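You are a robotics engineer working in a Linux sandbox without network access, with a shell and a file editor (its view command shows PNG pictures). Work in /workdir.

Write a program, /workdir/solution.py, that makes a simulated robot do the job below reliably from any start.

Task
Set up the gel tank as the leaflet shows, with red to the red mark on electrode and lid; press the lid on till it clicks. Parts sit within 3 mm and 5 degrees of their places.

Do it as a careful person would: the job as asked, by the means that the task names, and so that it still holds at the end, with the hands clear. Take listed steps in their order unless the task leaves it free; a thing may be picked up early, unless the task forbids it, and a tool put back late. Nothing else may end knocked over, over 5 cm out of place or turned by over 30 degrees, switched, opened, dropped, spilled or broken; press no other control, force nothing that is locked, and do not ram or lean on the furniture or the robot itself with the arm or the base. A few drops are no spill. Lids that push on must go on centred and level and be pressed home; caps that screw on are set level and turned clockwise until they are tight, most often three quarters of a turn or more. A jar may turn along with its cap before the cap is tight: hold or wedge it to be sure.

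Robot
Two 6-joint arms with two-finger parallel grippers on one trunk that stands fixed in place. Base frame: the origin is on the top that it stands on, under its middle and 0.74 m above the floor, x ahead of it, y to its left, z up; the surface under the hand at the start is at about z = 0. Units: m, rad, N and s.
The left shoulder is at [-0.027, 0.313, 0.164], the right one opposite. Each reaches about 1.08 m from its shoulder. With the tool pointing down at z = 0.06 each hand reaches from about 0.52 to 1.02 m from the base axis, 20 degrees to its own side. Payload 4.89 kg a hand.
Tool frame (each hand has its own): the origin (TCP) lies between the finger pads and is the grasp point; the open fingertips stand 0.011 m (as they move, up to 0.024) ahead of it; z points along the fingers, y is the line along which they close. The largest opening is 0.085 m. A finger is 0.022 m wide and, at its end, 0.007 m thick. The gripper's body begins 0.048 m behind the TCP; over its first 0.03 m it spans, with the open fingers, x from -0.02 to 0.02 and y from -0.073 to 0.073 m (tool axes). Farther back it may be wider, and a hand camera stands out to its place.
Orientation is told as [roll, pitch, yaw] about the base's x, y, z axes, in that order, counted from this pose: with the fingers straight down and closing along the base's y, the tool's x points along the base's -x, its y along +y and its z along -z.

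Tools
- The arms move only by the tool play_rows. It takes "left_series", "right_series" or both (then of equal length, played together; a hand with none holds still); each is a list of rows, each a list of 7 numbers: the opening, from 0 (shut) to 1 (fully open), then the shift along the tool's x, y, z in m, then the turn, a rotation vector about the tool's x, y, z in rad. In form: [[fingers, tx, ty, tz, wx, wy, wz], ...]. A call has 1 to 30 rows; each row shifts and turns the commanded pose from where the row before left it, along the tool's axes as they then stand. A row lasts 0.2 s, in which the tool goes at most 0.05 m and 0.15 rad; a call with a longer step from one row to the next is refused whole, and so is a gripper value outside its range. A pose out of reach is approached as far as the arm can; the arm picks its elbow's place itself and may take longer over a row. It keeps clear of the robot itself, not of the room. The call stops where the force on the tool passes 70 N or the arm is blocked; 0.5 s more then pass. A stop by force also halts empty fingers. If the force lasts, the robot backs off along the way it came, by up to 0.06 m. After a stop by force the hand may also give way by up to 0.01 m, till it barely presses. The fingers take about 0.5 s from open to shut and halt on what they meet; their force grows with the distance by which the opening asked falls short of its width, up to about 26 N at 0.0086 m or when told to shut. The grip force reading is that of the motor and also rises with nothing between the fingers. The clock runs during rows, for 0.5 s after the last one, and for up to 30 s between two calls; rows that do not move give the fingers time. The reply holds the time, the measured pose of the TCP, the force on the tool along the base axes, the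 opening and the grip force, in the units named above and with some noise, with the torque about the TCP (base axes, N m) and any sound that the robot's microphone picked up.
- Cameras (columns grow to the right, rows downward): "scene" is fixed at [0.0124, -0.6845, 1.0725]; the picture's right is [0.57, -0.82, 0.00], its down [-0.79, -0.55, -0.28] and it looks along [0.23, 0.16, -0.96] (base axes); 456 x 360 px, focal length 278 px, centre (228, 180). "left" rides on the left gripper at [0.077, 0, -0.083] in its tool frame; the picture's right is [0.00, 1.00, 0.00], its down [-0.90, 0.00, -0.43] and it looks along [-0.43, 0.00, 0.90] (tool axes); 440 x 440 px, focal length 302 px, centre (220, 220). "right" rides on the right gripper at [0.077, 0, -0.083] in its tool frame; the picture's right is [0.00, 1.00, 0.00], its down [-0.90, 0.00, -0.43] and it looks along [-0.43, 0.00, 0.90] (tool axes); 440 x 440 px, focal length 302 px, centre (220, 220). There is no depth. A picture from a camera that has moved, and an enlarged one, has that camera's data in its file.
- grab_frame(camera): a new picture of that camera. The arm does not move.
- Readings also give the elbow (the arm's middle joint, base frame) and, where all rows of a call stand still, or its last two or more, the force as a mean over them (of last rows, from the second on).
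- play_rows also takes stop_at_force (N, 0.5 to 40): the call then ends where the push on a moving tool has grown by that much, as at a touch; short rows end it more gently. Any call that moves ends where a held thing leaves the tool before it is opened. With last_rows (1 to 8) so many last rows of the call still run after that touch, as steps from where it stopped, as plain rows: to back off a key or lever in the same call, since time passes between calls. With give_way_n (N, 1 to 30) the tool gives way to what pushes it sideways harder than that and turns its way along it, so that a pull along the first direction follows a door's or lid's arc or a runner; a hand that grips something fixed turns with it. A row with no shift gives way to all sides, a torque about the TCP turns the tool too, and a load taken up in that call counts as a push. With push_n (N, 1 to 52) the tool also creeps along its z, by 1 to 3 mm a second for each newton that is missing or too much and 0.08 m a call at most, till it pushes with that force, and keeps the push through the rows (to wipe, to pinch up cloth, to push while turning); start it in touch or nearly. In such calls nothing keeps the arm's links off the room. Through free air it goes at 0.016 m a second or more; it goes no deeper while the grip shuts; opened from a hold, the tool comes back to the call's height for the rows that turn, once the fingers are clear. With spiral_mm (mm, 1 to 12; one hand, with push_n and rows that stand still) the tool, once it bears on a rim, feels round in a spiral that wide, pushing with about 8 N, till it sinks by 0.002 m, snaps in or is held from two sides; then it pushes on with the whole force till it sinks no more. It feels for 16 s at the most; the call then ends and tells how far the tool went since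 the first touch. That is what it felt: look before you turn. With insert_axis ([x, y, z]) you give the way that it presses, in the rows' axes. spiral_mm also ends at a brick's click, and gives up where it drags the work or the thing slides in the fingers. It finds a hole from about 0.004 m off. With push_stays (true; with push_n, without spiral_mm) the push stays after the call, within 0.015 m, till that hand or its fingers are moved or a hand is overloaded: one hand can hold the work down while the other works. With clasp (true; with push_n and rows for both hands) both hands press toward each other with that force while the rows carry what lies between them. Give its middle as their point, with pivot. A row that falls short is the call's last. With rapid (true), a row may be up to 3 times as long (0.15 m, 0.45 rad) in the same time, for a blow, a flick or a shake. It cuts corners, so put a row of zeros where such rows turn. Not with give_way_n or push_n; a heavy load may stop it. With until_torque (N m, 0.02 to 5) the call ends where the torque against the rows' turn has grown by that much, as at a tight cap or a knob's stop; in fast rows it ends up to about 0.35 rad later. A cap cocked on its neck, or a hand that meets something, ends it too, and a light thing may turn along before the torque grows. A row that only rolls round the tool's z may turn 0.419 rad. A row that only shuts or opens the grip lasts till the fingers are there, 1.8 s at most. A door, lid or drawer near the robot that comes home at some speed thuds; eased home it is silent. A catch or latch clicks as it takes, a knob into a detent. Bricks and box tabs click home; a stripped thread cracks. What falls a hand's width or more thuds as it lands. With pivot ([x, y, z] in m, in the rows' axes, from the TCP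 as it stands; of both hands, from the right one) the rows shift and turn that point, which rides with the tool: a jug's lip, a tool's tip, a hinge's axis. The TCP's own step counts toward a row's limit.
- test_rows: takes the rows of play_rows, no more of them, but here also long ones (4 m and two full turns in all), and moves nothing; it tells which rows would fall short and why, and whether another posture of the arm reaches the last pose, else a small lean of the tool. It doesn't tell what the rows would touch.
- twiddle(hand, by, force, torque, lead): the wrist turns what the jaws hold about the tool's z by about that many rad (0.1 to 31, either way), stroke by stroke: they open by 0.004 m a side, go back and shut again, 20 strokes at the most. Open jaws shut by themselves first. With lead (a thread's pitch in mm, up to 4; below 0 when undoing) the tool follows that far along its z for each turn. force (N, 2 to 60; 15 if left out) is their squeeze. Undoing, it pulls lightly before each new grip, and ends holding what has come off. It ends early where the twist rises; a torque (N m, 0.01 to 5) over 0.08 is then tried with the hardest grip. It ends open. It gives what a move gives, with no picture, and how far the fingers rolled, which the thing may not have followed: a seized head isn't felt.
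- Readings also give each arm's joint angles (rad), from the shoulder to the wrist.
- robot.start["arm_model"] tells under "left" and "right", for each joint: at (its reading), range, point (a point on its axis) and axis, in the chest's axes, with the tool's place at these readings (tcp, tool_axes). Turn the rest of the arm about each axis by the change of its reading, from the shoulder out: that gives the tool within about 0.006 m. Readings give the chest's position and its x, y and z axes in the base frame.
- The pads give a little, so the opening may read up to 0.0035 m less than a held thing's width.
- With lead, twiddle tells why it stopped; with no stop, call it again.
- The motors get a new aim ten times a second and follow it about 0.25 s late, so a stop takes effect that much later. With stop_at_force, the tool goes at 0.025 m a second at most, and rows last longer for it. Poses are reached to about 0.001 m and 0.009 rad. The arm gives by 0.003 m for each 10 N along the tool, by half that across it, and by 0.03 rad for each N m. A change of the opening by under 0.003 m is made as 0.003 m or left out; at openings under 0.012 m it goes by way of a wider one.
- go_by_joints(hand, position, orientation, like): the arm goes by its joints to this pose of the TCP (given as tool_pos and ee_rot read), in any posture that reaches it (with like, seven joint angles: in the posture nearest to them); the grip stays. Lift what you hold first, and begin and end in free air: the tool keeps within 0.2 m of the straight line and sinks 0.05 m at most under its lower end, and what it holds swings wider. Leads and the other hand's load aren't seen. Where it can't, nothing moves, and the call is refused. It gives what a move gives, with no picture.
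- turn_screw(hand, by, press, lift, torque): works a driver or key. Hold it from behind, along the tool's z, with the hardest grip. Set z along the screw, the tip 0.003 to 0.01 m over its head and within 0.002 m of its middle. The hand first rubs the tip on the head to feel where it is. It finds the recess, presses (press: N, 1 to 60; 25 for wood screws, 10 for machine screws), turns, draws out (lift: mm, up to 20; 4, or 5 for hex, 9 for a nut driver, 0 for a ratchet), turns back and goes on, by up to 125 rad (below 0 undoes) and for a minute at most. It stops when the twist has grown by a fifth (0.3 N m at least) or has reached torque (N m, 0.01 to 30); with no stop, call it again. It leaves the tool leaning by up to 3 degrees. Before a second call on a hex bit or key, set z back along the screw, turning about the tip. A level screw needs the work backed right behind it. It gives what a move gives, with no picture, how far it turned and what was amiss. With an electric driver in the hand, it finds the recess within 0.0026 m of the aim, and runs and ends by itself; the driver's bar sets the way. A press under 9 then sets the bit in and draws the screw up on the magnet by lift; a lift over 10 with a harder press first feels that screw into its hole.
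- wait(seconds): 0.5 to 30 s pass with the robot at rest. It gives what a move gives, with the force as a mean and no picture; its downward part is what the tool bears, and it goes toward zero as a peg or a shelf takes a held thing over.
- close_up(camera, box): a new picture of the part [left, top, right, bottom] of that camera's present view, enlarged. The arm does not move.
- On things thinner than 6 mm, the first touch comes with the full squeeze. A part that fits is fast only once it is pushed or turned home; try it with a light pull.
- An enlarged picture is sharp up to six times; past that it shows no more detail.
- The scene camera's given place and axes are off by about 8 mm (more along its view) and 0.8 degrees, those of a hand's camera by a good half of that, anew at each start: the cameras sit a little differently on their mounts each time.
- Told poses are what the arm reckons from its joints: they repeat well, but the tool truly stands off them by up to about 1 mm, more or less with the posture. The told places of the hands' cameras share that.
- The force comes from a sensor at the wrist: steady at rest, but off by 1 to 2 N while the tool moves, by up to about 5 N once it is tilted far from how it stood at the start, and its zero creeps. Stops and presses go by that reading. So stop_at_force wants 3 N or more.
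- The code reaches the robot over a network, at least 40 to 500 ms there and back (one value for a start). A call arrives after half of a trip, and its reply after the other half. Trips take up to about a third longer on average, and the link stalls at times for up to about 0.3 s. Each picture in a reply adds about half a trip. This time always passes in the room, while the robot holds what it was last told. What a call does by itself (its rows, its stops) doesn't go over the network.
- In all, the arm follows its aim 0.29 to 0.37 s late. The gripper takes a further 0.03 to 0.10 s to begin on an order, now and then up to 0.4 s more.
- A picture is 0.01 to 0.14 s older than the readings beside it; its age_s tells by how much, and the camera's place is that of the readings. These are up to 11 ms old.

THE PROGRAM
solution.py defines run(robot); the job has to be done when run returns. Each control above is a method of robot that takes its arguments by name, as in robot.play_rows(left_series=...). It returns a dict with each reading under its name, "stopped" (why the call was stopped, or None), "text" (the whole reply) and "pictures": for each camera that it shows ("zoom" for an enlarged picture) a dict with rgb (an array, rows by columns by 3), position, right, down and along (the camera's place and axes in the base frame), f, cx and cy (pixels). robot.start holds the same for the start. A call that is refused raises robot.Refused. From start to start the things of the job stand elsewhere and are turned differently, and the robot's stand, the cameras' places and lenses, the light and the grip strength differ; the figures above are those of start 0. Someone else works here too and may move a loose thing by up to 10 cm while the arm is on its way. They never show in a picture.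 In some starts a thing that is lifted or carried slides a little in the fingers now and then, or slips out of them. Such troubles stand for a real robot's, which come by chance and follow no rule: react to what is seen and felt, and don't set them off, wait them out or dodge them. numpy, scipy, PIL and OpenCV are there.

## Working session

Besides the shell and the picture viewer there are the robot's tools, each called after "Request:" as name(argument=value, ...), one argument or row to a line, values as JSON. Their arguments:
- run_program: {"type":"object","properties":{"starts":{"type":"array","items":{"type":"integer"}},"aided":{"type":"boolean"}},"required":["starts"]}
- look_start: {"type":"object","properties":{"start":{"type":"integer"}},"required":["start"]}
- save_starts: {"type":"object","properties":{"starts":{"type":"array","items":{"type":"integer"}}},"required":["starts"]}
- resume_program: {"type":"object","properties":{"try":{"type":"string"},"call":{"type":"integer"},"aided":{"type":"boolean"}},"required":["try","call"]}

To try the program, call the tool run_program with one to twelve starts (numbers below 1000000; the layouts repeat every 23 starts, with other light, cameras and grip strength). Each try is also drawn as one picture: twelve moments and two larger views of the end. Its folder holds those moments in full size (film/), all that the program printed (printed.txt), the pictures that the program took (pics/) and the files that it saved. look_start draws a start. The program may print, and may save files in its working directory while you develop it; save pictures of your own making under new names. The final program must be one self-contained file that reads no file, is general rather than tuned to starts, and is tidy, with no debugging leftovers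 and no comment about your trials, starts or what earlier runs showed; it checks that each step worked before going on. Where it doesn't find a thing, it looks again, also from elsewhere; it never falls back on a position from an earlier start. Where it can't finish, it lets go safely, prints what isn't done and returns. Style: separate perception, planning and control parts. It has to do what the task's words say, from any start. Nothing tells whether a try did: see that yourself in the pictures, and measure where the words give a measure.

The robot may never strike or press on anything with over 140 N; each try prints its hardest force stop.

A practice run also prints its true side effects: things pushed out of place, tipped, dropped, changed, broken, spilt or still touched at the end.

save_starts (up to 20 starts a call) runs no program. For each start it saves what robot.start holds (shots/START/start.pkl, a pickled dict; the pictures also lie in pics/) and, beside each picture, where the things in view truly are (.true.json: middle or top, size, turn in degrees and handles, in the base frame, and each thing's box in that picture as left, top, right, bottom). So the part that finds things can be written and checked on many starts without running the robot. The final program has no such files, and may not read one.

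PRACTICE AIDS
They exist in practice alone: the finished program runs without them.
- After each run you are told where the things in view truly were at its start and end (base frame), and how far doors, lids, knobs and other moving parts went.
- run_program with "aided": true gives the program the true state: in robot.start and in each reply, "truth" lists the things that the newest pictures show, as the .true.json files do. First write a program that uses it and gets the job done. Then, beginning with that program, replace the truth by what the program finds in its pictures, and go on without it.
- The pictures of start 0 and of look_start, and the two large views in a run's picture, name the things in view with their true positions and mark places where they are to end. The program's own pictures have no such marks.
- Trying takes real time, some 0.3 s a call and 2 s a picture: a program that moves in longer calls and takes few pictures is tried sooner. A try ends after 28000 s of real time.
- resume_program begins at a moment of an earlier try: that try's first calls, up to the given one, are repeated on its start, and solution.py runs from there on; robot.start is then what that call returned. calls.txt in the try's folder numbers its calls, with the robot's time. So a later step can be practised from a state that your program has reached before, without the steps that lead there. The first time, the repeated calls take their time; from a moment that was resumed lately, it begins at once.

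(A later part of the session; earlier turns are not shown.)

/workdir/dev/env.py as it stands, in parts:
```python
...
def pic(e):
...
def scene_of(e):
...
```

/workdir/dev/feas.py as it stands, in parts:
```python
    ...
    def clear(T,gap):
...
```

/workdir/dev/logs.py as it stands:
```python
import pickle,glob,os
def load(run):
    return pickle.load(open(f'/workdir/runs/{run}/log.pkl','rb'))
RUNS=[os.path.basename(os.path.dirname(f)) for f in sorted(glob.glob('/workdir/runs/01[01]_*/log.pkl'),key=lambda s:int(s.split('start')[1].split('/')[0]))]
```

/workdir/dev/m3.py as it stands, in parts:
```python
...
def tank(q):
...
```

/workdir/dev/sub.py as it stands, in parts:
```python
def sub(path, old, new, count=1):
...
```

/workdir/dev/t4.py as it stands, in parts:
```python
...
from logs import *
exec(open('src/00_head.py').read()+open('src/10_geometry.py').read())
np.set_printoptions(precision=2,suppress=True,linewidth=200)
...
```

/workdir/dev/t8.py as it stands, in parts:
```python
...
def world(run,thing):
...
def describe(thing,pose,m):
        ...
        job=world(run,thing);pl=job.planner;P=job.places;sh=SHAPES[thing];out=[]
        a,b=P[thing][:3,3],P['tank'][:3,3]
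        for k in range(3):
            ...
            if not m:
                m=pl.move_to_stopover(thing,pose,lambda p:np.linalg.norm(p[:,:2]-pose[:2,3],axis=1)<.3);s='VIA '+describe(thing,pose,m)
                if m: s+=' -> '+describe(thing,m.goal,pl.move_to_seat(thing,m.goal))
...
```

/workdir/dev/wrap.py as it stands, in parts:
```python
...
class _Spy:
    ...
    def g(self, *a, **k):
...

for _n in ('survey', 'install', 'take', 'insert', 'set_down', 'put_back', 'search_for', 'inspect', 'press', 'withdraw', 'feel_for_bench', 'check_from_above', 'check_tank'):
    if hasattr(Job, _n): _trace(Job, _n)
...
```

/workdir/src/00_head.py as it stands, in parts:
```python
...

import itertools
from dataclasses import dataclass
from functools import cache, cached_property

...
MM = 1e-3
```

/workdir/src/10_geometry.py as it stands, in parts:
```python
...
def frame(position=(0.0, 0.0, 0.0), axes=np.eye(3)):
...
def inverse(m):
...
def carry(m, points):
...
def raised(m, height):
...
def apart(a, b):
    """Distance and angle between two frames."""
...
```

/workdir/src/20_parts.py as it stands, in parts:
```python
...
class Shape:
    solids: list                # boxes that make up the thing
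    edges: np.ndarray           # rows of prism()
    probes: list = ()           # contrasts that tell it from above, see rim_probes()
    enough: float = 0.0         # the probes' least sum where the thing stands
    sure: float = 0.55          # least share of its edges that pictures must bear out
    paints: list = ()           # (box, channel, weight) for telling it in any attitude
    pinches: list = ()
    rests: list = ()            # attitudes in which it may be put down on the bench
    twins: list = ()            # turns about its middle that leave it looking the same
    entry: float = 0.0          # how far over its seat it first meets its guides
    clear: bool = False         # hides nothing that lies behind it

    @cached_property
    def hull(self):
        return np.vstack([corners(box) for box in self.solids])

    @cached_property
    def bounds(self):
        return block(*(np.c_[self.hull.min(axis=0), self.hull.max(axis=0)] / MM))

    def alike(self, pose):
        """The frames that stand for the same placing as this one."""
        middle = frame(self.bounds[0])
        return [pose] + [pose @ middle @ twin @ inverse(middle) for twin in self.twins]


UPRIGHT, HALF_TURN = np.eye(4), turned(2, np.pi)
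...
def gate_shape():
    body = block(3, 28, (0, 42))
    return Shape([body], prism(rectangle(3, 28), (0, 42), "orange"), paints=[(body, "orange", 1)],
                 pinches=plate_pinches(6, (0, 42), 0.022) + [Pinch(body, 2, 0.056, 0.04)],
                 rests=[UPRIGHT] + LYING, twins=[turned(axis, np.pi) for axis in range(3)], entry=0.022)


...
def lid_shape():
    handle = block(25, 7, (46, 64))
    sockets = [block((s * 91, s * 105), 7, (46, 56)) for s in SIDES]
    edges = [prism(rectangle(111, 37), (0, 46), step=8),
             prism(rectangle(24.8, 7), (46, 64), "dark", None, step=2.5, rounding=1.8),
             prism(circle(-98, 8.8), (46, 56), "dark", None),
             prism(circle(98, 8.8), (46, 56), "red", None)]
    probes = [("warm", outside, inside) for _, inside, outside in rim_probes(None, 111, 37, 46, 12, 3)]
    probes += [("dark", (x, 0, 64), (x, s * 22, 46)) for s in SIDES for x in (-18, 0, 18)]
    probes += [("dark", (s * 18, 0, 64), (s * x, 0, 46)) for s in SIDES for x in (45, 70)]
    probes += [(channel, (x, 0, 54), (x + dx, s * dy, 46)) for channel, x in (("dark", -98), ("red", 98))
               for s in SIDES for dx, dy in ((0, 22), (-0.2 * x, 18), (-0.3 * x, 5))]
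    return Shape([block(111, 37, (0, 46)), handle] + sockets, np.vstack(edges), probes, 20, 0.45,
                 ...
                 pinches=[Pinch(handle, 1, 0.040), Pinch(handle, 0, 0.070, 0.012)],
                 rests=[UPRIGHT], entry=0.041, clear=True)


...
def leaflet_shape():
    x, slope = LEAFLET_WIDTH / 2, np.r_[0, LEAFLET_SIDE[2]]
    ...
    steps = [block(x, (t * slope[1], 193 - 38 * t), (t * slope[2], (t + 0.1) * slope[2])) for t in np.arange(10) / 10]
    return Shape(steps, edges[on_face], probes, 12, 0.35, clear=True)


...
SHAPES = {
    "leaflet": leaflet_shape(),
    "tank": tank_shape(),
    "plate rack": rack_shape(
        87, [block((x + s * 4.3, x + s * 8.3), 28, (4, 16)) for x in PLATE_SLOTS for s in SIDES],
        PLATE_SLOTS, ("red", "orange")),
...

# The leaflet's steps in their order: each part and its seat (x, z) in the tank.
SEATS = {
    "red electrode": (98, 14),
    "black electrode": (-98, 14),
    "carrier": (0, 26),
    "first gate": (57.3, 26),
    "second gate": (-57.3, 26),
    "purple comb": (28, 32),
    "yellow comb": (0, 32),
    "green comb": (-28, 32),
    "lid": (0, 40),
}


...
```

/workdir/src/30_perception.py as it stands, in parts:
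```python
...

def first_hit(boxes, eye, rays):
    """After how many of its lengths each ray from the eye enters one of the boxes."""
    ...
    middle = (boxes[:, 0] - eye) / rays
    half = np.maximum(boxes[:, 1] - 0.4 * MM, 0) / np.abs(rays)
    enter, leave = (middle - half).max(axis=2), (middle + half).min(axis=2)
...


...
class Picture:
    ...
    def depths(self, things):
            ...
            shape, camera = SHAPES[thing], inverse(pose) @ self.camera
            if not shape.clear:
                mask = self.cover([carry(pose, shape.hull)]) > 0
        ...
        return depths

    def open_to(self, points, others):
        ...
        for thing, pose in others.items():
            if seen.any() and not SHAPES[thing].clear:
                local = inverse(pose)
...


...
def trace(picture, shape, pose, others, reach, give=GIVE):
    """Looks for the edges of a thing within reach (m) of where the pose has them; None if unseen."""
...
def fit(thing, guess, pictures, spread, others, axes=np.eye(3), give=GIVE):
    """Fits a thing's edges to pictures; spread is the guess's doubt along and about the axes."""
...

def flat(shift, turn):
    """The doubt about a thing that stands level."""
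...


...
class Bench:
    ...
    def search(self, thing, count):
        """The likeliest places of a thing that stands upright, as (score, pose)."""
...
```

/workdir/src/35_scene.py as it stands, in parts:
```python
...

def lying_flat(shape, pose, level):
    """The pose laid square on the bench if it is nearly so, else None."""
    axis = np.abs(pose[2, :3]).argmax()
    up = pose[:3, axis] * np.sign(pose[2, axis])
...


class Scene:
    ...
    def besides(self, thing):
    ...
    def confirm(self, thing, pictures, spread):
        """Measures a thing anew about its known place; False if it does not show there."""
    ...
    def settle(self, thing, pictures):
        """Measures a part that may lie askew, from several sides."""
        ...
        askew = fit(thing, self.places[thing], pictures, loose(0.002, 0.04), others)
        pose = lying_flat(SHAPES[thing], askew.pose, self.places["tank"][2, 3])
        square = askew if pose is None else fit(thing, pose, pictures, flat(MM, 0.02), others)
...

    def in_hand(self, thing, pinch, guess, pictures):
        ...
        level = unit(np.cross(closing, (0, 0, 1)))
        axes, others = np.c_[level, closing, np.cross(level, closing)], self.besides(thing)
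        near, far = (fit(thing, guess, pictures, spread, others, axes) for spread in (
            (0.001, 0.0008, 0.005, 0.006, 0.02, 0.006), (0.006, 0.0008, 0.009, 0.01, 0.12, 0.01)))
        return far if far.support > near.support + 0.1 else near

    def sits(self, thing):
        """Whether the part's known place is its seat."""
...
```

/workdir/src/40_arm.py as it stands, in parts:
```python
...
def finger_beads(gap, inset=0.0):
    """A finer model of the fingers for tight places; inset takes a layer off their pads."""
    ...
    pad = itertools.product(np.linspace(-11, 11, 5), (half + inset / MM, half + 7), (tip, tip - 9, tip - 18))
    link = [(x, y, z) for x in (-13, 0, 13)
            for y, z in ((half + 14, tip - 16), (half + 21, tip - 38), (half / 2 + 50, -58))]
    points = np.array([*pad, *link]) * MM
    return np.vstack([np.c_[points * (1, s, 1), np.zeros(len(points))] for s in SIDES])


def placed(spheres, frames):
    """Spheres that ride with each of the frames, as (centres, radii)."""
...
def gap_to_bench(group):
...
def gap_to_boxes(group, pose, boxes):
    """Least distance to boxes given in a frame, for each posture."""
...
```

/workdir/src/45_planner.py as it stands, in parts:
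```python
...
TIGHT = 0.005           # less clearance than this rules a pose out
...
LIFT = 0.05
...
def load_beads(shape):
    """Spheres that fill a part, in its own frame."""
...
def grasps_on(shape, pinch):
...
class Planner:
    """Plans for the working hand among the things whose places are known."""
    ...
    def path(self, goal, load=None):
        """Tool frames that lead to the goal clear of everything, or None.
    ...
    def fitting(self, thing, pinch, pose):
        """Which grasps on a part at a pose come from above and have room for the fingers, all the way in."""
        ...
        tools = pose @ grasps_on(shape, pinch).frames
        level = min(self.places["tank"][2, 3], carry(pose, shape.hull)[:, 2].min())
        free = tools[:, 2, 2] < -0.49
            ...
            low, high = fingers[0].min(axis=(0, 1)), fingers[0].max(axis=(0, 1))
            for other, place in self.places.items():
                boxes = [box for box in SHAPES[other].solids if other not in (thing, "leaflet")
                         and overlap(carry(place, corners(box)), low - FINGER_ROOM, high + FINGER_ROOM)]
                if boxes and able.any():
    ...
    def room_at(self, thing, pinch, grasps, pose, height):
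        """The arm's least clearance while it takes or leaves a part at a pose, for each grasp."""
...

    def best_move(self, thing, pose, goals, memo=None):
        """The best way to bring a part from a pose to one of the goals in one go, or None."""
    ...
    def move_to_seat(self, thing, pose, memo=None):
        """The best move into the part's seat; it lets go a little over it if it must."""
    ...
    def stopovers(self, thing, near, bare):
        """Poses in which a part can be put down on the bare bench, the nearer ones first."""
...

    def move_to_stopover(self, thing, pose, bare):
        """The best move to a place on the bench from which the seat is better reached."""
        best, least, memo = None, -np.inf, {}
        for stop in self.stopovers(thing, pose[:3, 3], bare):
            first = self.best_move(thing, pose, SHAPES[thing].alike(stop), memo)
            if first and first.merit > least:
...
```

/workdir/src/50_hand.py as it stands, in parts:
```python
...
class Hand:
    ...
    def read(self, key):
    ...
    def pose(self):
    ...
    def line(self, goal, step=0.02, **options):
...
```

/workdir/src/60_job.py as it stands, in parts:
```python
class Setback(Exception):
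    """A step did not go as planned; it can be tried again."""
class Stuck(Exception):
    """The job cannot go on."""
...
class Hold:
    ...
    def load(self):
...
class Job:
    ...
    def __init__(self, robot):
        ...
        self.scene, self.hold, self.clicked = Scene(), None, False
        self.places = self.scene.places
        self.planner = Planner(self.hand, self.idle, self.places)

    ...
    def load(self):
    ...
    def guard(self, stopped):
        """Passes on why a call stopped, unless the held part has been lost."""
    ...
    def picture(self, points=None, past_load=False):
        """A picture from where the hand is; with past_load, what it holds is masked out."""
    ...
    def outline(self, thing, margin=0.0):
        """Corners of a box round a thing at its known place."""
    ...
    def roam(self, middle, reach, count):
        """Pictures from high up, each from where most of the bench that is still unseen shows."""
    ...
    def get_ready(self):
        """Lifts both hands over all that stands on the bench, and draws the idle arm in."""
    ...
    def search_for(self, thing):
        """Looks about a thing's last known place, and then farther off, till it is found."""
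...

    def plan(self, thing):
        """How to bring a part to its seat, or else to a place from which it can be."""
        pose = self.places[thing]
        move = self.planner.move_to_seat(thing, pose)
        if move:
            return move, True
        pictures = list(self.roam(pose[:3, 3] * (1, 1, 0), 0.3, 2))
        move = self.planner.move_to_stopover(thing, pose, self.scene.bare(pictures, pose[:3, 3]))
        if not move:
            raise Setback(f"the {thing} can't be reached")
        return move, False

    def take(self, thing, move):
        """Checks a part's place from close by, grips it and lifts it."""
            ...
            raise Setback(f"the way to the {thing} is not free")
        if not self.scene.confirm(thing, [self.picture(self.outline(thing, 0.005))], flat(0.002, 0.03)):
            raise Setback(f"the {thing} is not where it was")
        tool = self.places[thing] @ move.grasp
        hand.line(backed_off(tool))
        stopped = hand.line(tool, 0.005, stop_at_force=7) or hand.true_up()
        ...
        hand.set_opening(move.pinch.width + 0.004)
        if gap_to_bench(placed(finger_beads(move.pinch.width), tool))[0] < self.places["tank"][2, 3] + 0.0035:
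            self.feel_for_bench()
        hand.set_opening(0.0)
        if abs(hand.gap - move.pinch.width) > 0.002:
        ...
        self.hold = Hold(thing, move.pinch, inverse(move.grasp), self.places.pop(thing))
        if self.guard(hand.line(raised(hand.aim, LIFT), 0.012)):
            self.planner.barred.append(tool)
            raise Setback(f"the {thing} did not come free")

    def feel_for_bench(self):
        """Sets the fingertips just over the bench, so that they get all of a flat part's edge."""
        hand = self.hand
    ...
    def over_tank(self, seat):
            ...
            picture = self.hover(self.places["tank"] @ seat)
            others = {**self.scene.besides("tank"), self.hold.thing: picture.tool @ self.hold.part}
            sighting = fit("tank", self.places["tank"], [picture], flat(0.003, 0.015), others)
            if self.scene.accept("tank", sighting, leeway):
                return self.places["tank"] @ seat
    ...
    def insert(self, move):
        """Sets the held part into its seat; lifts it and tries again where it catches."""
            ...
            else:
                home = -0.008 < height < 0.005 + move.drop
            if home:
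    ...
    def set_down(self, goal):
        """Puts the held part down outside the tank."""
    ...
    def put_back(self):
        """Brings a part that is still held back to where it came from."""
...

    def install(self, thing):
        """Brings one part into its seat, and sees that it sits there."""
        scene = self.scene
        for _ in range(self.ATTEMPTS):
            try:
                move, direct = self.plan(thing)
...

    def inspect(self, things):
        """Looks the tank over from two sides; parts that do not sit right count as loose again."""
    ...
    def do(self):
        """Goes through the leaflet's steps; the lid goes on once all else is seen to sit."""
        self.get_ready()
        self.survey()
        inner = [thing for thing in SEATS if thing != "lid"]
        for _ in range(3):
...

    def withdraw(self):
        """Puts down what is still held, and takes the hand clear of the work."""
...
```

```bash
cd /workdir && python3 - <<'E'
import glob,re
for f in sorted(glob.glob('runs/01[456]_*/trace.txt')):
    last={}
    for l in open(f):
        for k in('in hand','accept tank','direct'):
            if k in l: last[k]=l.strip()
        m=re.search(r'= height (\S+)',l)
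        if m and float(m[1])>3.4:
            print(f[5:16],m[1],'|',re.sub(r'\s+',' ',last['in hand'][14:125]),'|',re.sub(r'\s+',' ',last['accept tank'][20:80]),'|',re.search(r'pinch \d',last['direct'])[0],re.search(r'drop.*?tip',last['direct'])[0][5:-4])
E
```

```text
014_start0/ 30.7 |  red electrode 0.96/84 shift [-0.4 1.2 -0.9] [-0. -0.2 0. ] err [ 0.6 0.1 -1.3] yaw 169.3/-11.0 tilt 0.2/0 | .95/89 moved 1.1mm 0.1deg err [ 0.1 -1.1 -0.1] yaw 169.0/169 | pinch 0 0.0 tilt 7/7
014_start0/ 6.2 | d yellow comb 0.93/31 shift [-0.1 2.1 1.5] [-0.4 -0. 0.1] err [-0.3 -1.2 0.9] yaw 169.9/-10.0 tilt 0.3/0 | 0.95/58 moved 0.3mm 0.0deg err [ 0.3 -1.8 0.3] yaw 169.6/16 | pinch 0 0.0 tilt 15/15
014_start10 6.0 | d first gate 0.89/78 shift [-1. -0.9 0.9] [-0.5 -0. 0. ] err [ 0. -1. 0.4] yaw 59.2/-121.0 tilt 0.6/0 | 0.73/90 moved 0.5mm 0.1deg err [ 0.1 -2.1 -0.4] yaw -121.2/- | pinch 0 0.0 tilt 0/0
014_start10 21.7 | d purple comb 0.80/61 shift [-1.4 -0.9 0.3] [ 0.3 -0.1 -0.1] err [-0.9 -1.4 1. ] yaw 58.3/-122.0 tilt 0.3/0 | 0.84/61 moved 0.2mm 0.0deg err [-0.6 -1.8 -0.3] yaw -121.3/- | pinch 0 0.0 tilt 0/0
014_start10 5.1 | d yellow comb 0.82/64 shift [-0.9 -0.1 0. ] [-0. -0.1 0.1] err [ 0.5 -1.2 0.3] yaw 58.6/-122.0 tilt 0.2/0 | 0.87/66 moved 0.3mm 0.0deg err [-0.6 -1.6 -0.3] yaw -121.2/- | pinch 0 0.0 tilt 0/0
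014_start2/ 4.8 |  red electrode 0.74/46 shift [-0.3 -0.1 0.9] [0.1 0. 0.1] err [ 0.9 -0.6 1. ] yaw 89.4/-91.0 tilt 0.1/0 | .89/174 moved 0.6mm 0.0deg err [ 0.4 0. -0.2] yaw 89.1/89. | pinch 0 0.0 tilt 23/22
014_start4/ 5.7 | d green comb 0.81/54 shift [-1.2 -1. 0.6] [ 0.4 -0. 0.2] err [-1.1 0.1 0.4] yaw -22.6/-23.0 tilt 0.4/0 | 0.86/66 moved 0.3mm 0.0deg err [-1.1 0.1 0.6] yaw 157.5/15 | pinch 0 0.0 tilt 0/0
015_start14 18.8 | d second gate 0.94/73 shift [ 0.1 0. -1.2] [-1. -0. -0.] err [ 0.5 -0.4 -1.2] yaw 65.2/65.0 tilt 1.2/0 | 0.83/81 moved 2.4mm 0.2deg err [ 1.9 -0.8 -1. ] yaw 65.3/66. | pinch 0 0.0 tilt 0/0
015_start15 6.0 | d green comb 0.77/53 shift [-0.9 0.3 0.4] [-0.1 -0. -0.1] err [-0.1 1.1 0.4] yaw -124.6/-124.0 tilt 0.4/0 | 0.84/67 moved 0.6mm 0.0deg err [0.2 0.5 0.4] yaw -124.8/-125 | pinch 0 0.0 tilt 7/8
015_start15 5.6 | d green comb 0.76/56 shift [-0.2 0.3 -0.5] [-0. -0. -0.] err [0.7 1.4 0.7] yaw -124.7/-125.0 tilt 0.1/0 | 0.84/67 moved 0.1mm 0.0deg err [0.3 0.6 0.4] yaw -124.8/-125 | pinch 0 0.0 tilt 7/8
015_start15 10.0 | d green comb 0.76/55 shift [-0. -0.1 -0.4] [ 0.1 0. -0. ] err [ 0.8 1.5 -0.4] yaw -124.7/-125.0 tilt 0.2/0 | 0.84/67 moved 0.2mm 0.0deg err [0.2 0.5 0.3] yaw -124.9/-125 | pinch 0 0.0 tilt 7/8
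015_start21 6.0 | d yellow comb 0.78/48 shift [ 0.3 0.7 -0.9] [-0.4 0. 0. ] err [ 0.7 -1.3 0.4] yaw -42.4/-42.0 tilt 0.4/0 | 0.79/65 moved 0.3mm 0.2deg err [ 1. -1. -0.] yaw 137.5/138.0 | pinch 0 0.0 tilt 0/0
015_start21 6.0 | d yellow comb 0.73/53 shift [ 0.5 0.4 -0.1] [0.2 0.1 0. ] err [ 0.1 -1.4 0. ] yaw -42.7/-43.0 tilt 0.3/0 | 0.78/65 moved 0.3mm 0.2deg err [ 1.3 -1. 0.1] yaw 137.7/13 | pinch 0 0.0 tilt 0/0
015_start6/ 35.7 | d black electrode 0.85/91 shift [-1.1 0.8 -7.5] [ 0.2 -0.2 0.1] err [0.2 1.2 4.8] yaw -161.3/19.0 tilt 0.2/6 | 0.91/89 moved 1.8mm 0.1deg err [0.9 1.7 0.1] yaw 18.6/19.0 t | pinch 0 0.0 tilt 15/15
015_start6/ 21.4 | d green comb 0.92/29 shift [ -0.8 -1.1 -16.3] [-5. -0. -0.1] err [-0.5 2. 2.4] yaw -162.5/17.0 tilt 4.8/3 | 0.92/121 moved 0.6mm 0.0deg err [1.5 0.7 0.1] yaw 17.8/18.0  | pinch 0 0.0 tilt 30/30
015_start6/ 21.5 | d green comb 0.81/32 shift [ 0. -0. 0.4] [0.1 0. 0. ] err [-0.7 3. 2.8] yaw -162.4/18.0 tilt 0.2/8 | 0.75/155 moved 0.3mm 0.0deg err [1.4 0.4 0.1] yaw 17.8/18.0  | pinch 0 0.0 tilt 30/30
015_start6/ 20.2 | d green comb 0.83/32 shift [-0. 0.1 -0.3] [ 0. -0. 0.] err [-1.1 3.5 2.5] yaw -162.4/18.0 tilt 0.2/10 | 0.75/153 moved 0.2mm 0.0deg err [1.5 0.5 0.2] yaw 17.8/18.0  | pinch 0 0.0 tilt 30/30
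015_start6/ 21.0 | d green comb 0.84/28 shift [0.4 0.3 1. ] [-0.1 0. 0. ] err [-1.6 4.6 3.1] yaw -161.9/18.0 tilt 0.4/12 | 0.77/152 moved 0.2mm 0.1deg err [1.5 0.4 0.2] yaw 17.7/18.0  | pinch 0 0.0 tilt 30/30
015_start6/ 19.4 | d green comb 0.92/26 shift [ 0.4 0.1 -0.5] [-0. 0. 0.] err [-1.2 5. 2.8] yaw -162.4/18.0 tilt 0.1/14 | 0.76/153 moved 0.3mm 0.0deg err [1.3 0.6 0.2] yaw 17.7/18.0  | pinch 0 0.0 tilt 30/30
015_start6/ 19.6 | d green comb 0.78/27 shift [-0.5 0.2 -0.1] [-0.1 -0. -0. ] err [-1.6 5.8 1.9] yaw -162.4/18.0 tilt 0.0/17 | 0.75/153 moved 0.5mm 0.1deg err [1.8 0.4 0.3] yaw 17.8/18.0  | pinch 0 0.0 tilt 30/30
016_start12 7.3 | d yellow comb 0.76/126 shift [0.2 1. 0.6] [ 0. -0.2 0. ] err [-0.3 -0.6 -0.8] yaw 141.9/-38.0 tilt 0.1/1 | 0.80/135 moved 2.5mm 0.1deg err [-2.7 0.7 -0.1] yaw 142.1/1 | pinch 1 0.004 tilt 61/30
016_start14 6.0 | d yellow comb 0.92/54 shift [-0.5 -0.2 0.3] [ 0. -0. 0.] err [-0.8 -0.1 -0.6] yaw 66.0/66.0 tilt 0.4/0 | 0.88/67 moved 0.5mm 0.2deg err [ 0.2 -0.2 -1. ] yaw 65.8/66. | pinch 0 0.0 tilt 0/0
016_start17 5.7 | d purple comb 0.78/53 shift [-0.9 -0.8 0.4] [ 0.2 -0.1 -0.1] err [-1.1 -1.9 0.5] yaw 13.7/14.0 tilt 0.5/1 | 0.77/66 moved 1.1mm 0.1deg err [-0.1 -2.4 -0.1] yaw -166.5/- | pinch 0 0.0 tilt 0/0
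016_start17 3.9 | d yellow comb 0.86/79 shift [ 0.1 -0.5 -0.6] [ 0.3 0. -0.8] err [-0.5 -0.8 -1.4] yaw 12.3/12.0 tilt 0.6/1 | 0.71/27 moved 1.2mm 0.1deg err [-1.1 -2.2 -0.1] yaw -166.5/- | pinch 0 0.004 tilt 30/60
016_start19 13.0 | d red electrode 0.77/88 shift [-0.5 1.6 0.1] [-0.3 -0.2 -0.1] err [ 0.5 -0.4 -0.5] yaw 149.7/150.0 tilt 0.4/1 | 0.91/113 moved 0.4mm 0.0deg err [-0.4 -1.3 0. ] yaw 149.9/1 | pinch 0 0.0 tilt 0/0
016_start7/ 20.8 | d purple comb 0.93/48 shift [-0.1 0.2 -0.4] [-0.1 0. 0. ] err [-0.2 0. -0.4] yaw 25.3/-155.0 tilt 0.3/0 | 0.88/58 moved 0.8mm 0.3deg err [0.3 0.1 0.6] yaw 24.9/25.0 t | pinch 0 0.0 tilt 0/0
016_start7/ 22.0 | d green comb 0.69/36 shift [-0.8 -0.1 1. ] [ 0.3 -0.1 -0.1] err [-0.5 -0.1 1.3] yaw 24.7/-155.0 tilt 0.6/0 | 0.62/50 moved 2.7mm 0.8deg err [-2.2 1.5 0.9] yaw 24.0/25. | pinch 0 0.0 tilt 8/8
```

```bash
cd /workdir && python3 - <<'E'
import glob,re
for f in sorted(glob.glob('runs/01[456]_*/trace.txt')):
    s=open(f).read();c=re.findall(r'sits carrier (\[.*?\])',s);hs=[];thing=''
    for l in s.splitlines():
        if 'in hand' in l: thing=l
        m=re.search(r'= height (\S+)',l)
        if m and 'comb' in thing: hs.append(round(float(m[1])))
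    print(f[5:16],c[0] if c else '',c[1] if len(c)>1 else '',hs,[re.sub(r'\s+',' ',x) for x in re.findall(r'sits \w+ comb \[\s*(\S+\s+\S+)',s)[:3]])
E
```

```text
014_start0/ [0.  0.4 1.1] [ 0.   0.3 -0. ] [0, 6, 0, 1] ['0. 0.5', '-0.1 0.5', '0.4 0.2']
014_start1/ [-0.4  0.6  1.1]  [0, 0, 0, 0, 0] []
014_start10 [-0.  -0.3  0.9] [0.1 0.3 0. ] [22, 1, 5, 0, 0] ['-0.6 0.', '-0. -0.', '-0.1 0.2']
014_start11   [] []
014_start12 [ 0.1 -0.2  1.1]  [-1, 0, -1, 0, 0, 0] ['0.2 0.3']
014_start2/ [-0.4  0.4  1.3] [-0.6  0.4  0.7] [0, 0, 0] ['0.2 -0.', '-0.4 0.1', '-0.4 0.1']
014_start4/ [-0.1 -0.4  1.1] [ 0.2  0.6 -0.1] [0, 0, 6, 0] ['-0.1 0.1', '0.5 0.1', '-0.3 0.1']
014_start5/ [0.5 0.1 1.1] [-0.6 -0.2  0.2] [0, 0, 1] ['-0.4 0.', '-0.3 -0.4', '-0.2 -0.3']
014_start6/   [] []
014_start7/ [-0.2 -0.2  1.7] [ 0.6  0.4 -0. ] [0, 0, -1] ['0.1 0.3', '0.4 0.2', '0.6 0.']
014_start8/ [ 0.2 -0.4  0.9] [0.2 0.6 0.1] [-1, -1, -1] ['0. 0.2', '0.4 0.4', '0.1 0.3']
014_start9/ [-0.5  0.3  0.9] [-0.3 -0.4 -0.3] [3, 2, 0] ['0. 0.', '-0.2 -0.1', '-0.4 -0.']
015_start11 [ 0.  -0.2  1. ]  [0, -2, 0] ['-0.1 -0.1']
015_start13 [-0.6  0.3  0.7]  [2] ['-0. -0.4']
015_start14 [0.3 0.6 0.8]  [1, 0, 1, 0, 1, 0, 0, 1, 1, 1, 0, 0] []
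015_start15 [ 0.4 -0.   1.4] [-0.5 -0.1 -0.1] [0, 0, 6, 6, 10, 0] ['-0.7 -0.5', '0.6 -0.6', '-1.1 -0.2']
015_start16 [ 0.7 -0.9  1.4] [ 0.2 -0.5  0.9] [0, 0, -1] ['0.1 -0.2', '-0. 0.4', '-0.7 -0.1']
015_start17 [-0.5 -0.1  1.4]  [0, 0, 0, 2, 1, 0, 0, 0, 0, 0, -1, -1, 0] ['-0.1 -0.1']
015_start18 [0.1 0.2 1.4] [ 0.4  0.5 -0.4] [-1, 0, 0] ['0.2 0.4', '0.5 0.4', '0.8 0.3']
015_start19 [0.2 0.2 1.4]  [-1, -1, -1, 0, -1, -1, 0, -1, 0, 0, 0, 0] []
015_start20 [ 0.1 -0.9  0.8]  [0] ['0.2 0.']
015_start21 [-0.2 -0.4  1. ] [-0.4  0.1  0.4] [0, 6, 6, -1, -1, 0, -1, -1, -1, -1, -2, -1, -1, 3] ['0.2 0.2', '1.1 -0.', '0.1 0.4']
015_start22 [-1.1 -0.2  1.1] [ 0.1 -0.1 -0.4] [0, 0, 1] ['-0.1 -0.3', '0. 0.1', '-0.2 0.2']
015_start6/ [-0.  -0.5  1.5] [ 0.5 -0.4  0.5] [0, 1, 21, 22, 20, 21, 19, 20, 0] ['-0.2 -0.3', '-0.1 -0.1', '0.5 -0.4']
016_start1/ [-0.4 -0.1  1.2] [ 0.1 -0.4  0.2] [2, 1, 0, 0] ['-0.2 -0.1', '-0.7 0.', '0.1 -0.2']
016_start10 [-0.5 -0.1  0.9] [0.  0.3 0.1] [1, 0, 0] ['0.1 -0.7', '0.1 -0.1', '-0.2 0.2']
016_start11 [-0.1  0.4  0.8]  [0] ['-0.1 -0.2']
016_start12 [-0.4 -0.2  0.9] [-0.   0.3  0.3] [-1, -1, 7, -1, 1] ['-0.2 0.5', '-0.1 -0.3', '-0.1 0.3']
016_start13 [-0.2  0.5  0.9]  [3] ['-0.5 -0.5']
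016_start14 [ 0.6 -0.2  1.1] [ 0.2 -0.2  0.2] [0, 0, 6, 0, 0] ['-0.3 -0.4', '-0.3 0.', '0.5 0.2']
016_start17 [-0.3  0.2  1.5] [ 0.1 -0.5  0.4] [6, 0, 4, 0] ['0.4 -0.3', '-0.3 0.3', '1. -0.6']
016_start19 [-0.7 -0.6  0.7]  [-1] []
016_start20 [0.1 0.1 1. ]  [0] ['0.3 -0.1']
016_start21 [-0.6 -0.3  0.8] [-0.1 -0.3  0. ] [0, 0, 0] ['1.2 0.2', '0.2 0.4', '-0.2 -0.3']
016_start3/ [-0.3 -0.5  0.9] [-0.5  0.6  0.5] [0, 1, 0, 1] ['-1. 0.1', '0.3 -0.1', '-0.4 0.5']
016_start7/ [-0.2 -0.6  1.5] [0.4 0.2 0.2] [21, -1, 0, 22, 0] ['0.4 -0.1', '0.2 0.3', '0.7 0.4']
```

```bash
cd /workdir && export OMP_NUM_THREADS=1 OPENBLAS_NUM_THREADS=1 && cat > dev/t13.py <<'E'
UPTO=60;exec(open('/workdir/dev/env.py').read())
import os
R=[]
for d in sorted(glob.glob('/workdir/runs/016_*'))+sorted(glob.glob('/workdir/runs/015_*')):
    run=os.path.basename(d);L=load(run)
    for i,e in enumerate(L):
        if e['tag'].startswith('hover<over_tank') and e['focal']<400:
            p=pic(e);th,part=e['hold'];O={k:v for k,v in e['places'].items() if k!='tank'};O[th]=e['tool']@part
            F=[fit('tank',e['places']['tank'],[p],flat(s,5*s),O) for s in(.0004,.0008,.003)]
            t=[t for t in e['truth'] if t['name']=='gel tank']
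            if not t: continue
            R.append((run,i,th,[f.support for f in F],F[0].count,[(f.pose[:2,3]-t[0]['centre'][:2])*1e3 for f in F],[apart(f.pose,e['places']['tank'])[0]*1e3 for f in F]))
for r in R:
    if np.linalg.norm(r[5][1]-r[5][2])>.6 or r[6][1]>1.5: print(r[0],r[1],r[2],np.array(r[3]),r[4],np.array(r[5]).round(1).tolist(),np.array(r[6]))
E=np.array([np.linalg.norm(r[5],axis=1) for r in R]);print(len(R),np.percentile(E,[50,90,97,100],axis=0))
E
python3 dev/t13.py
```

```text
016_start11 19 black electrode [0.85 0.86 0.87] 115 [[0.5, 1.5], [0.5, 1.8], [0.4, 1.9]] [1.35 1.6  1.7 ]
016_start12 55 yellow comb [0.79 0.8  0.79] 135 [[-0.8, -0.8], [-0.8, -0.8], [-2.7, 0.7]] [0.4  0.42 2.52]
016_start17 16 red electrode [0.84 0.86 0.86] 116 [[-0.3, -2.8], [-0.3, -3.0], [-0.3, -3.1]] [1.39 1.56 1.64]
016_start17 20 black electrode [0.44 0.5  0.91] 117 [[-0.2, -3.5], [-0.4, -2.4], [-0.7, -0.9]] [0.63 1.76 3.22]
016_start19 21 black electrode [0.9  0.92 0.93] 112 [[-0.3, -0.7], [-0.1, -0.5], [-0.0, -0.4]] [1.52 1.77 1.87]
016_start7 45 first gate [0.72 0.73 0.74] 105 [[-1.1, 0.7], [-1.3, 0.5], [-2.1, 0.1]] [0.39 0.62 1.42]
016_start7 69 green comb [0.66 0.7  0.62] 42 [[-0.7, -0.4], [-1.1, -0.2], [-2.2, 1.5]] [0.65 1.01 2.73]
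016_start7 71 green comb [0.7  0.7  0.79] 26 [[-2.1, 1.4], [-2.0, 1.4], [-0.6, -0.2]] [0.13 0.22 2.32]
015_start14 17 red electrode [0.83 0.85 0.84] 111 [[-1.0, -0.1], [-1.2, 0.0], [-1.2, 0.1]] [1.48 1.69 1.78]
015_start14 21 black electrode [0.57 0.57 0.88] 111 [[-1.5, 0.0], [-1.6, 0.1], [1.9, -1.6]] [0.26 0.35 3.6 ]
015_start14 28 first gate [0.73 0.76 0.75] 85 [[-0.2, -0.2], [-0.3, -0.0], [-0.3, 0.0]] [1.32 1.54 1.62]
015_start14 32 second gate [0.67 0.73 0.83] 74 [[-1.3, 0.6], [-1.7, 0.8], [1.9, -0.8]] [1.19 1.61 2.36]
015_start16 48 green comb [0.46 0.47 0.49] 48 [[0.8, -0.9], [0.8, -0.7], [-0.2, -0.2]] [0.25 0.53 1.44]
015_start19 19 black electrode [0.85 0.88 0.89] 110 [[-0.3, 0.2], [-0.2, 0.5], [-0.1, 0.6]] [1.86 2.18 2.3 ]
015_start19 30 second gate [0.71 0.87 0.87] 75 [[-0.4, -2.0], [0.4, -0.6], [0.4, -0.5]] [0.2  1.64 1.73]
015_start6 19 black electrode [0.85 0.91 0.91] 88 [[1.1, 1.1], [1.0, 1.6], [0.9, 1.7]] [1.2  1.64 1.82]
015_start6 25 carrier [0.27 0.53 0.59] 58 [[1.6, 0.1], [1.2, 1.3], [1.4, 0.6]] [0.4  1.62 0.91]
204 [[1.47 1.46 1.46]
 [2.19 2.2  2.24]
 [2.41 2.39 2.44]
 [3.47 3.03 3.1 ]]
```

```bash
cd /workdir && cp -r src old/src_ctx6 && cat > /tmp/e1.py <<'E'
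import sys;sys.path.insert(0,'/workdir/dev')
from sub import sub
# lid hides the colours of what lies behind it
sub('20_parts.py','''                 rests=[UPRIGHT], entry=0.041, clear=True)''','''                 rests=[UPRIGHT])''')
for e in ('0.034','0.030'): sub('20_parts.py',', entry=%s)'%e,')')
sub('20_parts.py',', entry=0.022)',')',2)
sub('20_parts.py','''    entry: float = 0.0          # how far over its seat it first meets its guides
    clear: bool = False         # hides nothing that lies behind it
''','''    hides: bool = True          # whether its solids are true enough to tell what it hides
''')
sub('20_parts.py','probes, 12, 0.35, clear=True)','probes, 12, 0.35, hides=False)')
sub('30_perception.py','if not shape.clear:','if shape.hides:')
sub('30_perception.py','if seen.any() and not SHAPES[thing].clear:','if seen.any() and SHAPES[thing].hides:')
sub('20_parts.py','''# The leaflet's steps in their order: each part and its seat (x, z) in the tank.
SEATS = {
    "red electrode": (98, 14),
    "black electrode": (-98, 14),
    "carrier": (0, 26),
    "first gate": (57.3, 26),
    "second gate": (-57.3, 26),
    "purple comb": (28, 32),
    "yellow comb": (0, 32),
    "green comb": (-28, 32),
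    "lid": (0, 40),
}
''','''# The leaflet's steps in their order: the parts of each, and their seats (x, z) in the tank.
STEPS = [
    {"red electrode": (98, 14), "black electrode": (-98, 14)},
    {"carrier": (0, 26)},
    {"first gate": (57.3, 26), "second gate": (-57.3, 26)},
    {"purple comb": (28, 32), "yellow comb": (0, 32), "green comb": (-28, 32)},
    {"lid": (0, 40)},
]
SEATS = {thing: seat for step in STEPS for thing, seat in step.items()}
''')
sub('30_perception.py','''def flat(shift, turn):''','''def fit_near_or_far(thing, guess, pictures, spreads, others, axes=np.eye(3)):
    """Fits with the smaller of two doubts, unless the larger one suits the pictures clearly better."""
    near, far = (fit(thing, guess, pictures, spread, others, axes) for spread in spreads)
    return far if far.support > near.support + 0.07 else near


def flat(shift, turn):''')
sub('35_scene.py','''        axes, others = np.c_[level, closing, np.cross(level, closing)], self.besides(thing)
        near, far = (fit(thing, guess, pictures, spread, others, axes) for spread in (
            (0.001, 0.0008, 0.005, 0.006, 0.02, 0.006), (0.006, 0.0008, 0.009, 0.01, 0.12, 0.01)))
        return far if far.support > near.support + 0.1 else near
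''','''        spreads = (0.001, 0.0008, 0.005, 0.006, 0.02, 0.006), (0.006, 0.0008, 0.009, 0.01, 0.12, 0.01)
        return fit_near_or_far(thing, guess, pictures, spreads, self.besides(thing),
                               np.c_[level, closing, np.cross(level, closing)])

    def tank_below(self, thing, pose, picture):
        """Measures the tank past a part that is held over it; the lid is clear enough to see through."""
        others = self.besides("tank") | ({} if thing == "lid" else {thing: pose})
        return fit_near_or_far("tank", self.places["tank"], [picture], (flat(0.0008, 0.004), flat(0.003, 0.015)), others)

    def due(self):
        """The loose parts of the first step that is not done."""
        left = [[thing for thing in step if thing not in self.seated] for step in STEPS]
        return next(filter(None, left), [])
''')
sub('60_job.py','''            others = {**self.scene.besides("tank"), self.hold.thing: picture.tool @ self.hold.part}
            sighting = fit("tank", self.places["tank"], [picture], flat(0.003, 0.015), others)
''','''            sighting = self.scene.tank_below(self.hold.thing, picture.tool @ self.hold.part, picture)
''')
# finer fingers
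sub('40_arm.py','''    link = [(x, y, z) for x in (-13, 0, 13)
            for y, z in ((half + 14, tip - 16), (half + 21, tip - 38), (half / 2 + 50, -58))]
''','''    outline = [(half + 14, tip - 16), (half + 21, tip - 38), *np.linspace((half + 27, tip - 50), (half / 4 + 60, -68), 4)]
    link = [(x, y, z) for x in np.linspace(-13, 13, 5) for y, z in outline]
''')
# planner
sub('45_planner.py','''    def best_move(self, thing, pose, goals, memo=None):''','''    def can_grip(self, thing):
        """Whether the hand can close on a part where it is."""
        pose = self.places[thing]
        for pinch in SHAPES[thing].pinches:
            grasps = grasps_on(SHAPES[thing], pinch).frames[self.fitting(thing, pinch, pose)]
            grasps = grasps[::len(grasps) // 100 + 1]
            if len(grasps) and any((self.room_at(thing, pinch, grasps @ turn, pose, LIFT) > TIGHT).any()
                                   for turn in (UPRIGHT, HALF_TURN)):
                return True
        return False

    def blocker(self, thing):
        """A part that must go before this one can be gripped; None if none must, or that won't help."""
        hull, rest = (carry(self.places[thing], SHAPES[thing].hull)[None], 0.0), dict(self.places)
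        near = sorted((other for other in SEATS if other not in (thing, "carrier")),
                      key=lambda other: gap_to_boxes(hull, rest[other], SHAPES[other].solids)[0])
        for other in [None] + near[:4]:
            rest.pop(other, None)
            if Planner(self.hand, self.idle, rest).can_grip(thing):
                return other
        return None

    def best_move(self, thing, pose, goals, memo=None):''')
sub('45_planner.py','''    def move_to_stopover(self, thing, pose, bare):
        """The best move to a place on the bench from which the seat is better reached."""
        best, least, memo = None, -np.inf, {}
        for stop in self.stopovers(thing, pose[:3, 3], bare):
''','''    def move_to_stopover(self, thing, pose, home, bare):
        """The best move to the part's first place, or one on the bench, from which its seat is well reached."""
        best, least, memo = None, -np.inf, {}
        vacant = all(gap_to_boxes(placed(load_beads(SHAPES[thing]), home), self.places[other], SHAPES[other].solids)[0] > 0
                     for other in SEATS)
        for stop in [home] * vacant + self.stopovers(thing, pose[:3, 3], bare):
''')
# job
sub('60_job.py','''        self.places = self.scene.places
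''','''        self.places, self.homes, self.attempts = self.scene.places, {}, Counter()
''')
sub('00_head.py','''import itertools
''','''import itertools
from collections import Counter
''')
sub('60_job.py','''    def plan(self, thing):
        """How to bring a part to its seat, or else to a place from which it can be."""
        pose = self.places[thing]
        move = self.planner.move_to_seat(thing, pose)
        if move:
            return move, True
        pictures = list(self.roam(pose[:3, 3] * (1, 1, 0), 0.3, 2))
        move = self.planner.move_to_stopover(thing, pose, self.scene.bare(pictures, pose[:3, 3]))
        if not move:
            raise Setback(f"the {thing} can't be reached")
        return move, False
''','''    def plan(self, thing, aside):
        """How to bring a part to its seat if it is due, or else to a place from which it can be."""
        pose = self.places[thing]
        move = not aside and thing in self.scene.due() and self.planner.move_to_seat(thing, pose)
        if move:
            return move, True
        bare = self.scene.bare(list(self.roam(pose[:3, 3] * (1, 1, 0), 0.3, 2)), pose[:3, 3])
        move = self.planner.move_to_stopover(thing, pose, self.homes.get(thing, pose), bare)
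        if not move:
            self.planner.barred.clear()
            raise Setback(f"the {thing} can't be reached")
        return move, False
''')
sub('60_job.py','''flat(0.002, 0.03)):
            raise Setback(f"the {thing} is not where it was")
''','''flat(0.002, 0.03)):
            self.planner.barred.append(planned @ move.grasp)
            raise Setback(f"the {thing} is not where it was")
''')
sub('60_job.py','''        if self.guard(hand.line(raised(hand.aim, LIFT), 0.012)):
            self.planner.barred.append(tool)''','''        self.homes.setdefault(thing, self.hold.origin)
        if self.guard(hand.line(raised(hand.aim, LIFT), 0.012)):
            self.planner.barred.append(tool)''')
sub('60_job.py','home = -0.008 < height < 0.005 + move.drop','home = -0.008 < height < max(0.005, move.drop + 0.002)')
s=open('/workdir/src/60_job.py').read()
a=s.index('    def install(self, thing):');b=s.index('    def inspect(')
s=s[:a]+'''    def shift(self, thing, aside=False):
        """Moves a part once, and sees where it then is."""
        scene = self.scene
        self.attempts[thing] += 1
        if self.attempts[thing] > self.ATTEMPTS:
            raise Stuck(f"the {thing} could not be put in")
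        try:
            move, direct = self.plan(thing, aside)
            self.take(thing, move)
            if direct:
                self.insert(move)
            else:
                self.set_down(move.goal)
            if not (self.clicked or scene.confirm(thing, [self.picture(self.outline(thing, 0.01))],
                                                  (0.0008, 0.0008, 0.003, 0.02, 0.02, 0.02))):
                raise Setback(f"the {thing} is not where it was put")
        except Setback as setback:
            print(f"Looking again: {setback}.")
            self.put_back()
            self.search_for(thing)
        if self.clicked if thing == "lid" else scene.sits(thing):
            scene.seated.append(thing)

    def advance(self, thing):
        """Brings a part on its way; first clears what blocks it, undoing steps from the last on."""
        while other := self.planner.blocker(thing):
            if other in self.scene.seated:
                self.shift(self.scene.seated.pop(), aside=True)
            else:
                self.shift(other)
        self.shift(thing)

'''+s[b:]
a=s.index('        inner = [thing for');b=s.index('    def withdraw(')
s=s[:a]+'''        while scene.due() != ["lid"] or not self.inspect(list(scene.seated)):
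            self.advance(scene.due()[0])
        while scene.due():
            self.shift("lid")
        self.inspect(["lid"])

'''+s[b:]
s=s.replace('''sit."""
        self.get_ready()''','''sit."""
        scene = self.scene
        self.get_ready()''')
open('/workdir/src/60_job.py','w').write(s)
E
python3 /tmp/e1.py && grep -n "entry\|\.clear\b" src/*.py; sed -i "s/'survey', 'install', /'survey', 'shift', /" dev/wrap.py && sed -i "s/^_trace(Scene, 'hunt'.*/&\n_blocker = Planner.blocker\n\n\ndef _b(self, thing):\n    r = _blocker(self, thing)\n    if r: _say('BLOCKER of', thing, r)\n    return r\n\n\nPlanner.blocker = _b/" dev/wrap.py && sed -i 's/FORCED|/FORCED|BLOCKER|/' dev/brief.sh && sed -i "s/m=pl.move_to_stopover(thing,pose,lambda/m=pl.move_to_stopover(thing,pose,home,lambda/; s/a,b=P\[thing\]\[:3,3\],P\['tank'\]\[:3,3\]/home=P[thing];&/" dev/t8.py && dev/build.sh dev && cat > dev/t14.py <<'E'
exec(open('/workdir/dev/t8.py').read().split("if __name__")[0])
for run,i,thing in (('016_start13',61,'yellow comb'),('016_start19',58,'purple comb'),('016_start12',64,'yellow comb')):
    job=world(run,thing);L=load(run);P=job.places;homes=dict([e for e in L if e['tag'].startswith('take')][0]['places']);P.update(L[i]['places']);pl=job.planner;seated=list(L[i]['seated'])
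    bare=lambda p:np.linalg.norm(p[:,:2]-P['tank'][:2,3],axis=1)<.3
    t0=time.time()
    while b:=pl.blocker(thing):
        o=seated.pop() if b in seated else b
        m=pl.move_to_seat(o,P[o]) if 'comb' in o and b not in L[i]['seated'] else pl.move_to_stopover(o,P[o],homes[o],bare)
        print(run,b,o,describe(o,P[o],m),apart(m.goal,homes[o]),time.time()-t0);P[o]=m.goal
    m=pl.move_to_seat(thing,P[thing]);print('direct',describe(thing,P[thing],m),time.time()-t0)
    m=pl.move_to_stopover(thing,P[thing],homes[thing],bare);print('stop',describe(thing,P[thing],m),m and describe(thing,m.goal,pl.move_to_seat(thing,m.goal)),time.time()-t0)
E
export OMP_NUM_THREADS=1 OPENBLAS_NUM_THREADS=1; python3 dev/t14.py
```

```text
src/60_job.py:217:            self.planner.barred.clear()
2260 solution.py
direct NONE 7.343426704406738
stop NONE None 11.948502540588379
016_start19 first gate second gate #0 m71 d0 t0/0 (np.float64(0.0), np.float64(0.0)) 9.454949617385864
016_start19 first gate first gate #0 m70 d0 t1/0 (np.float64(0.0), np.float64(0.0)) 17.215728521347046
direct NONE 24.1005277633667
stop #1 m32 d0 t2/0 #1 m2 d4 t52/38 49.73162126541138
direct #0 m29 d0 t50/0 2.3681938648223877
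stop #0 m29 d0 t50/0 #0 m70 d0 t0/0 28.97838044166565
```

```bash
cd /workdir && cat > /tmp/e2.py <<'E'
import sys;sys.path.insert(0,'/workdir/dev')
from sub import sub
sub('35_scene.py','''def lying_flat(shape, pose, level):
    """The pose laid square on the bench if it is nearly so, else None."""
''','''def floor_under(thing, pose, places):
    """Height of the face under a part's middle: the bench, or the top of another thing."""
    hull, level = carry(pose, SHAPES[thing].hull), places["tank"][2, 3]
    spot = np.r_[hull[:, :2].mean(axis=0), hull[:, 2].min() + 0.004]
    for other, place in places.items():
        if other not in (thing, "leaflet"):
            depth = first_hit(SHAPES[other].solids, carry(inverse(place), spot), -place[2:3, :3], 0.0)[0]
            level = max(level, spot[2] - depth) if depth > 0 else level
    return level


def lying_flat(shape, pose, level):
    """The pose laid square on a level if it is nearly so, else None."""
''')
sub('30_perception.py','''def first_hit(boxes, eye, rays):''','''def first_hit(boxes, eye, rays, inset=0.4 * MM):''')
sub('30_perception.py','boxes[:, 1] - 0.4 * MM','boxes[:, 1] - inset')
sub('35_scene.py','''askew.pose, self.places["tank"][2, 3])''','''askew.pose, floor_under(thing, askew.pose, self.places))''')
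sub('45_planner.py','''level = min(self.places["tank"][2, 3], carry(pose, shape.hull)[:, 2].min())''','''level = min(floor_under(thing, pose, self.places), carry(pose, shape.hull)[:, 2].min())''')
sub('45_planner.py','''            for other, place in self.places.items():
                boxes = [box for box in SHAPES[other].solids if other not in (thing, "leaflet")
''','''            low[2] = max(low[2], level + 0.004)     # what lies lower counts as floor
            for other, place in self.places.items():
                boxes = [box for box in SHAPES[other].solids if other not in (thing, "leaflet")
''')
sub('60_job.py','''        if gap_to_bench(placed(finger_beads(move.pinch.width), tool))[0] < self.places["tank"][2, 3] + 0.0035:
            self.feel_for_bench()
''','''        floor = floor_under(thing, self.places[thing], self.places)
        if gap_to_bench(placed(finger_beads(move.pinch.width), tool))[0] < floor + 0.0035:
            self.feel_for_floor()
''')
sub('60_job.py','''    def feel_for_bench(self):
        """Sets the fingertips just over the bench, so that they get all of a flat part's edge."""''','''    def feel_for_floor(self):
        """Sets the fingertips just over what a flat part lies on, so that they get all of its edge."""''')
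E
python3 /tmp/e2.py; sed -i 's/feel_for_bench/feel_for_floor/' dev/wrap.py; cat > dev/t15.py <<'E'
exec(open('/workdir/dev/t8.py').read().split("if __name__")[0])
run,i,thing='016_start13',61,'yellow comb'
job=world(run,thing);L=load(run);P=job.places;P.update(L[i]['places']);pl=job.planner
s=scene_of(L[59]);print(s.settle(thing,[pic(L[k]) for k in (57,58,59)]));P[thing]=s.places[thing]
print(inverse(P['comb rack'])@P[thing]@frame(SHAPES[thing].bounds[0])*1e3,floor_under(thing,P[thing],P))
del P['green comb']
for pinch in SHAPES[thing].pinches:
    f=pl.fitting(thing,pinch,P[thing]);g=grasps_on(SHAPES[thing],pinch).frames[f];print(f.sum(),len(f))
    if len(g): print(np.sort(pl.room_at(thing,pinch,np.concatenate([g,g@HALF_TURN]),P[thing],LIFT))[::-1][:10]*1e3)
del P['lid']
print([pl.fitting(thing,pinch,P[thing]).sum() for pinch in SHAPES[thing].pinches])
E
export OMP_NUM_THREADS=1 OPENBLAS_NUM_THREADS=1; python3 dev/t15.py
```

```text
True
[[   0.16 -999.98   -5.85  -18.15]
 [  -0.12    5.85 -999.98    1.33]
 [1000.      0.16   -0.12    5.98]
 [   0.      0.      0.   1000.  ]] 0.004083395610362195
0 9542
32 4336
[34.71 34.71 34.16 33.69 33.69 33.51 33.22 33.22 33.21 33.21]
0 5145
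[np.int64(0), np.int64(32), np.int64(0)]
```

```bash
cd /workdir && export OMP_NUM_THREADS=1 OPENBLAS_NUM_THREADS=1; (python3 dev/t14.py > /tmp/o1 2>&1 &) ; timeout 500 python3 dev/t8.py "['016_start1','016_start13','016_start17']" "['purple comb','green comb','second gate','black electrode']"; cat /tmp/o1
```

```text
016_start1 purple comb #1 m-14 d8 t38/53 (9s) | VIA #2 m-13 d0 t8/8 -> #1 m-12 d8 t38/53 (44s) | #1 m-13 d8 t38/53 (7s)
016_start1 green comb #1 m-21 d8 t38/53 (10s) | VIA #1 m38 d0 t0/0 -> #1 m-3 d4 t52/38 (43s) | #1 m-21 d8 t38/53 (8s)
016_start1 second gate #1 m4 d0 t52/38 (6s) | #1 m4 d0 t52/38 (4s) | #1 m5 d0 t52/38 (4s)
016_start1 black electrode VIA #1 m39 d0 t7/7 -> #1 m17 d0 t45/45 (257s) | #1 m16 d0 t45/45 (2s) | #1 m16 d0 t45/45 (2s)
016_start13 purple comb VIA #1 m29 d0 t0/0 -> #1 m-15 d8 t38/53 (34s) | #1 m-14 d8 t38/53 (6s) | #1 m-24 d8 t38/53 (6s)
direct NONE 6.562002420425415
stop #1 m18 d0 t1/0 #1 m-30 d8 t45/45 20.890498399734497
016_start19 first gate second gate #0 m71 d0 t0/0 (np.float64(0.0), np.float64(0.0)) 8.122825860977173
016_start19 first gate first gate #0 m70 d0 t1/0 (np.float64(0.0), np.float64(0.0)) 14.467336893081665
direct NONE 20.403163194656372
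stop #1 m34 d0 t2/0 #1 m2 d4 t52/38 47.61275911331177
direct #0 m29 d0 t50/0 2.3779988288879395
stop #0 m29 d0 t50/0 #0 m70 d0 t0/0 30.042741537094116
```

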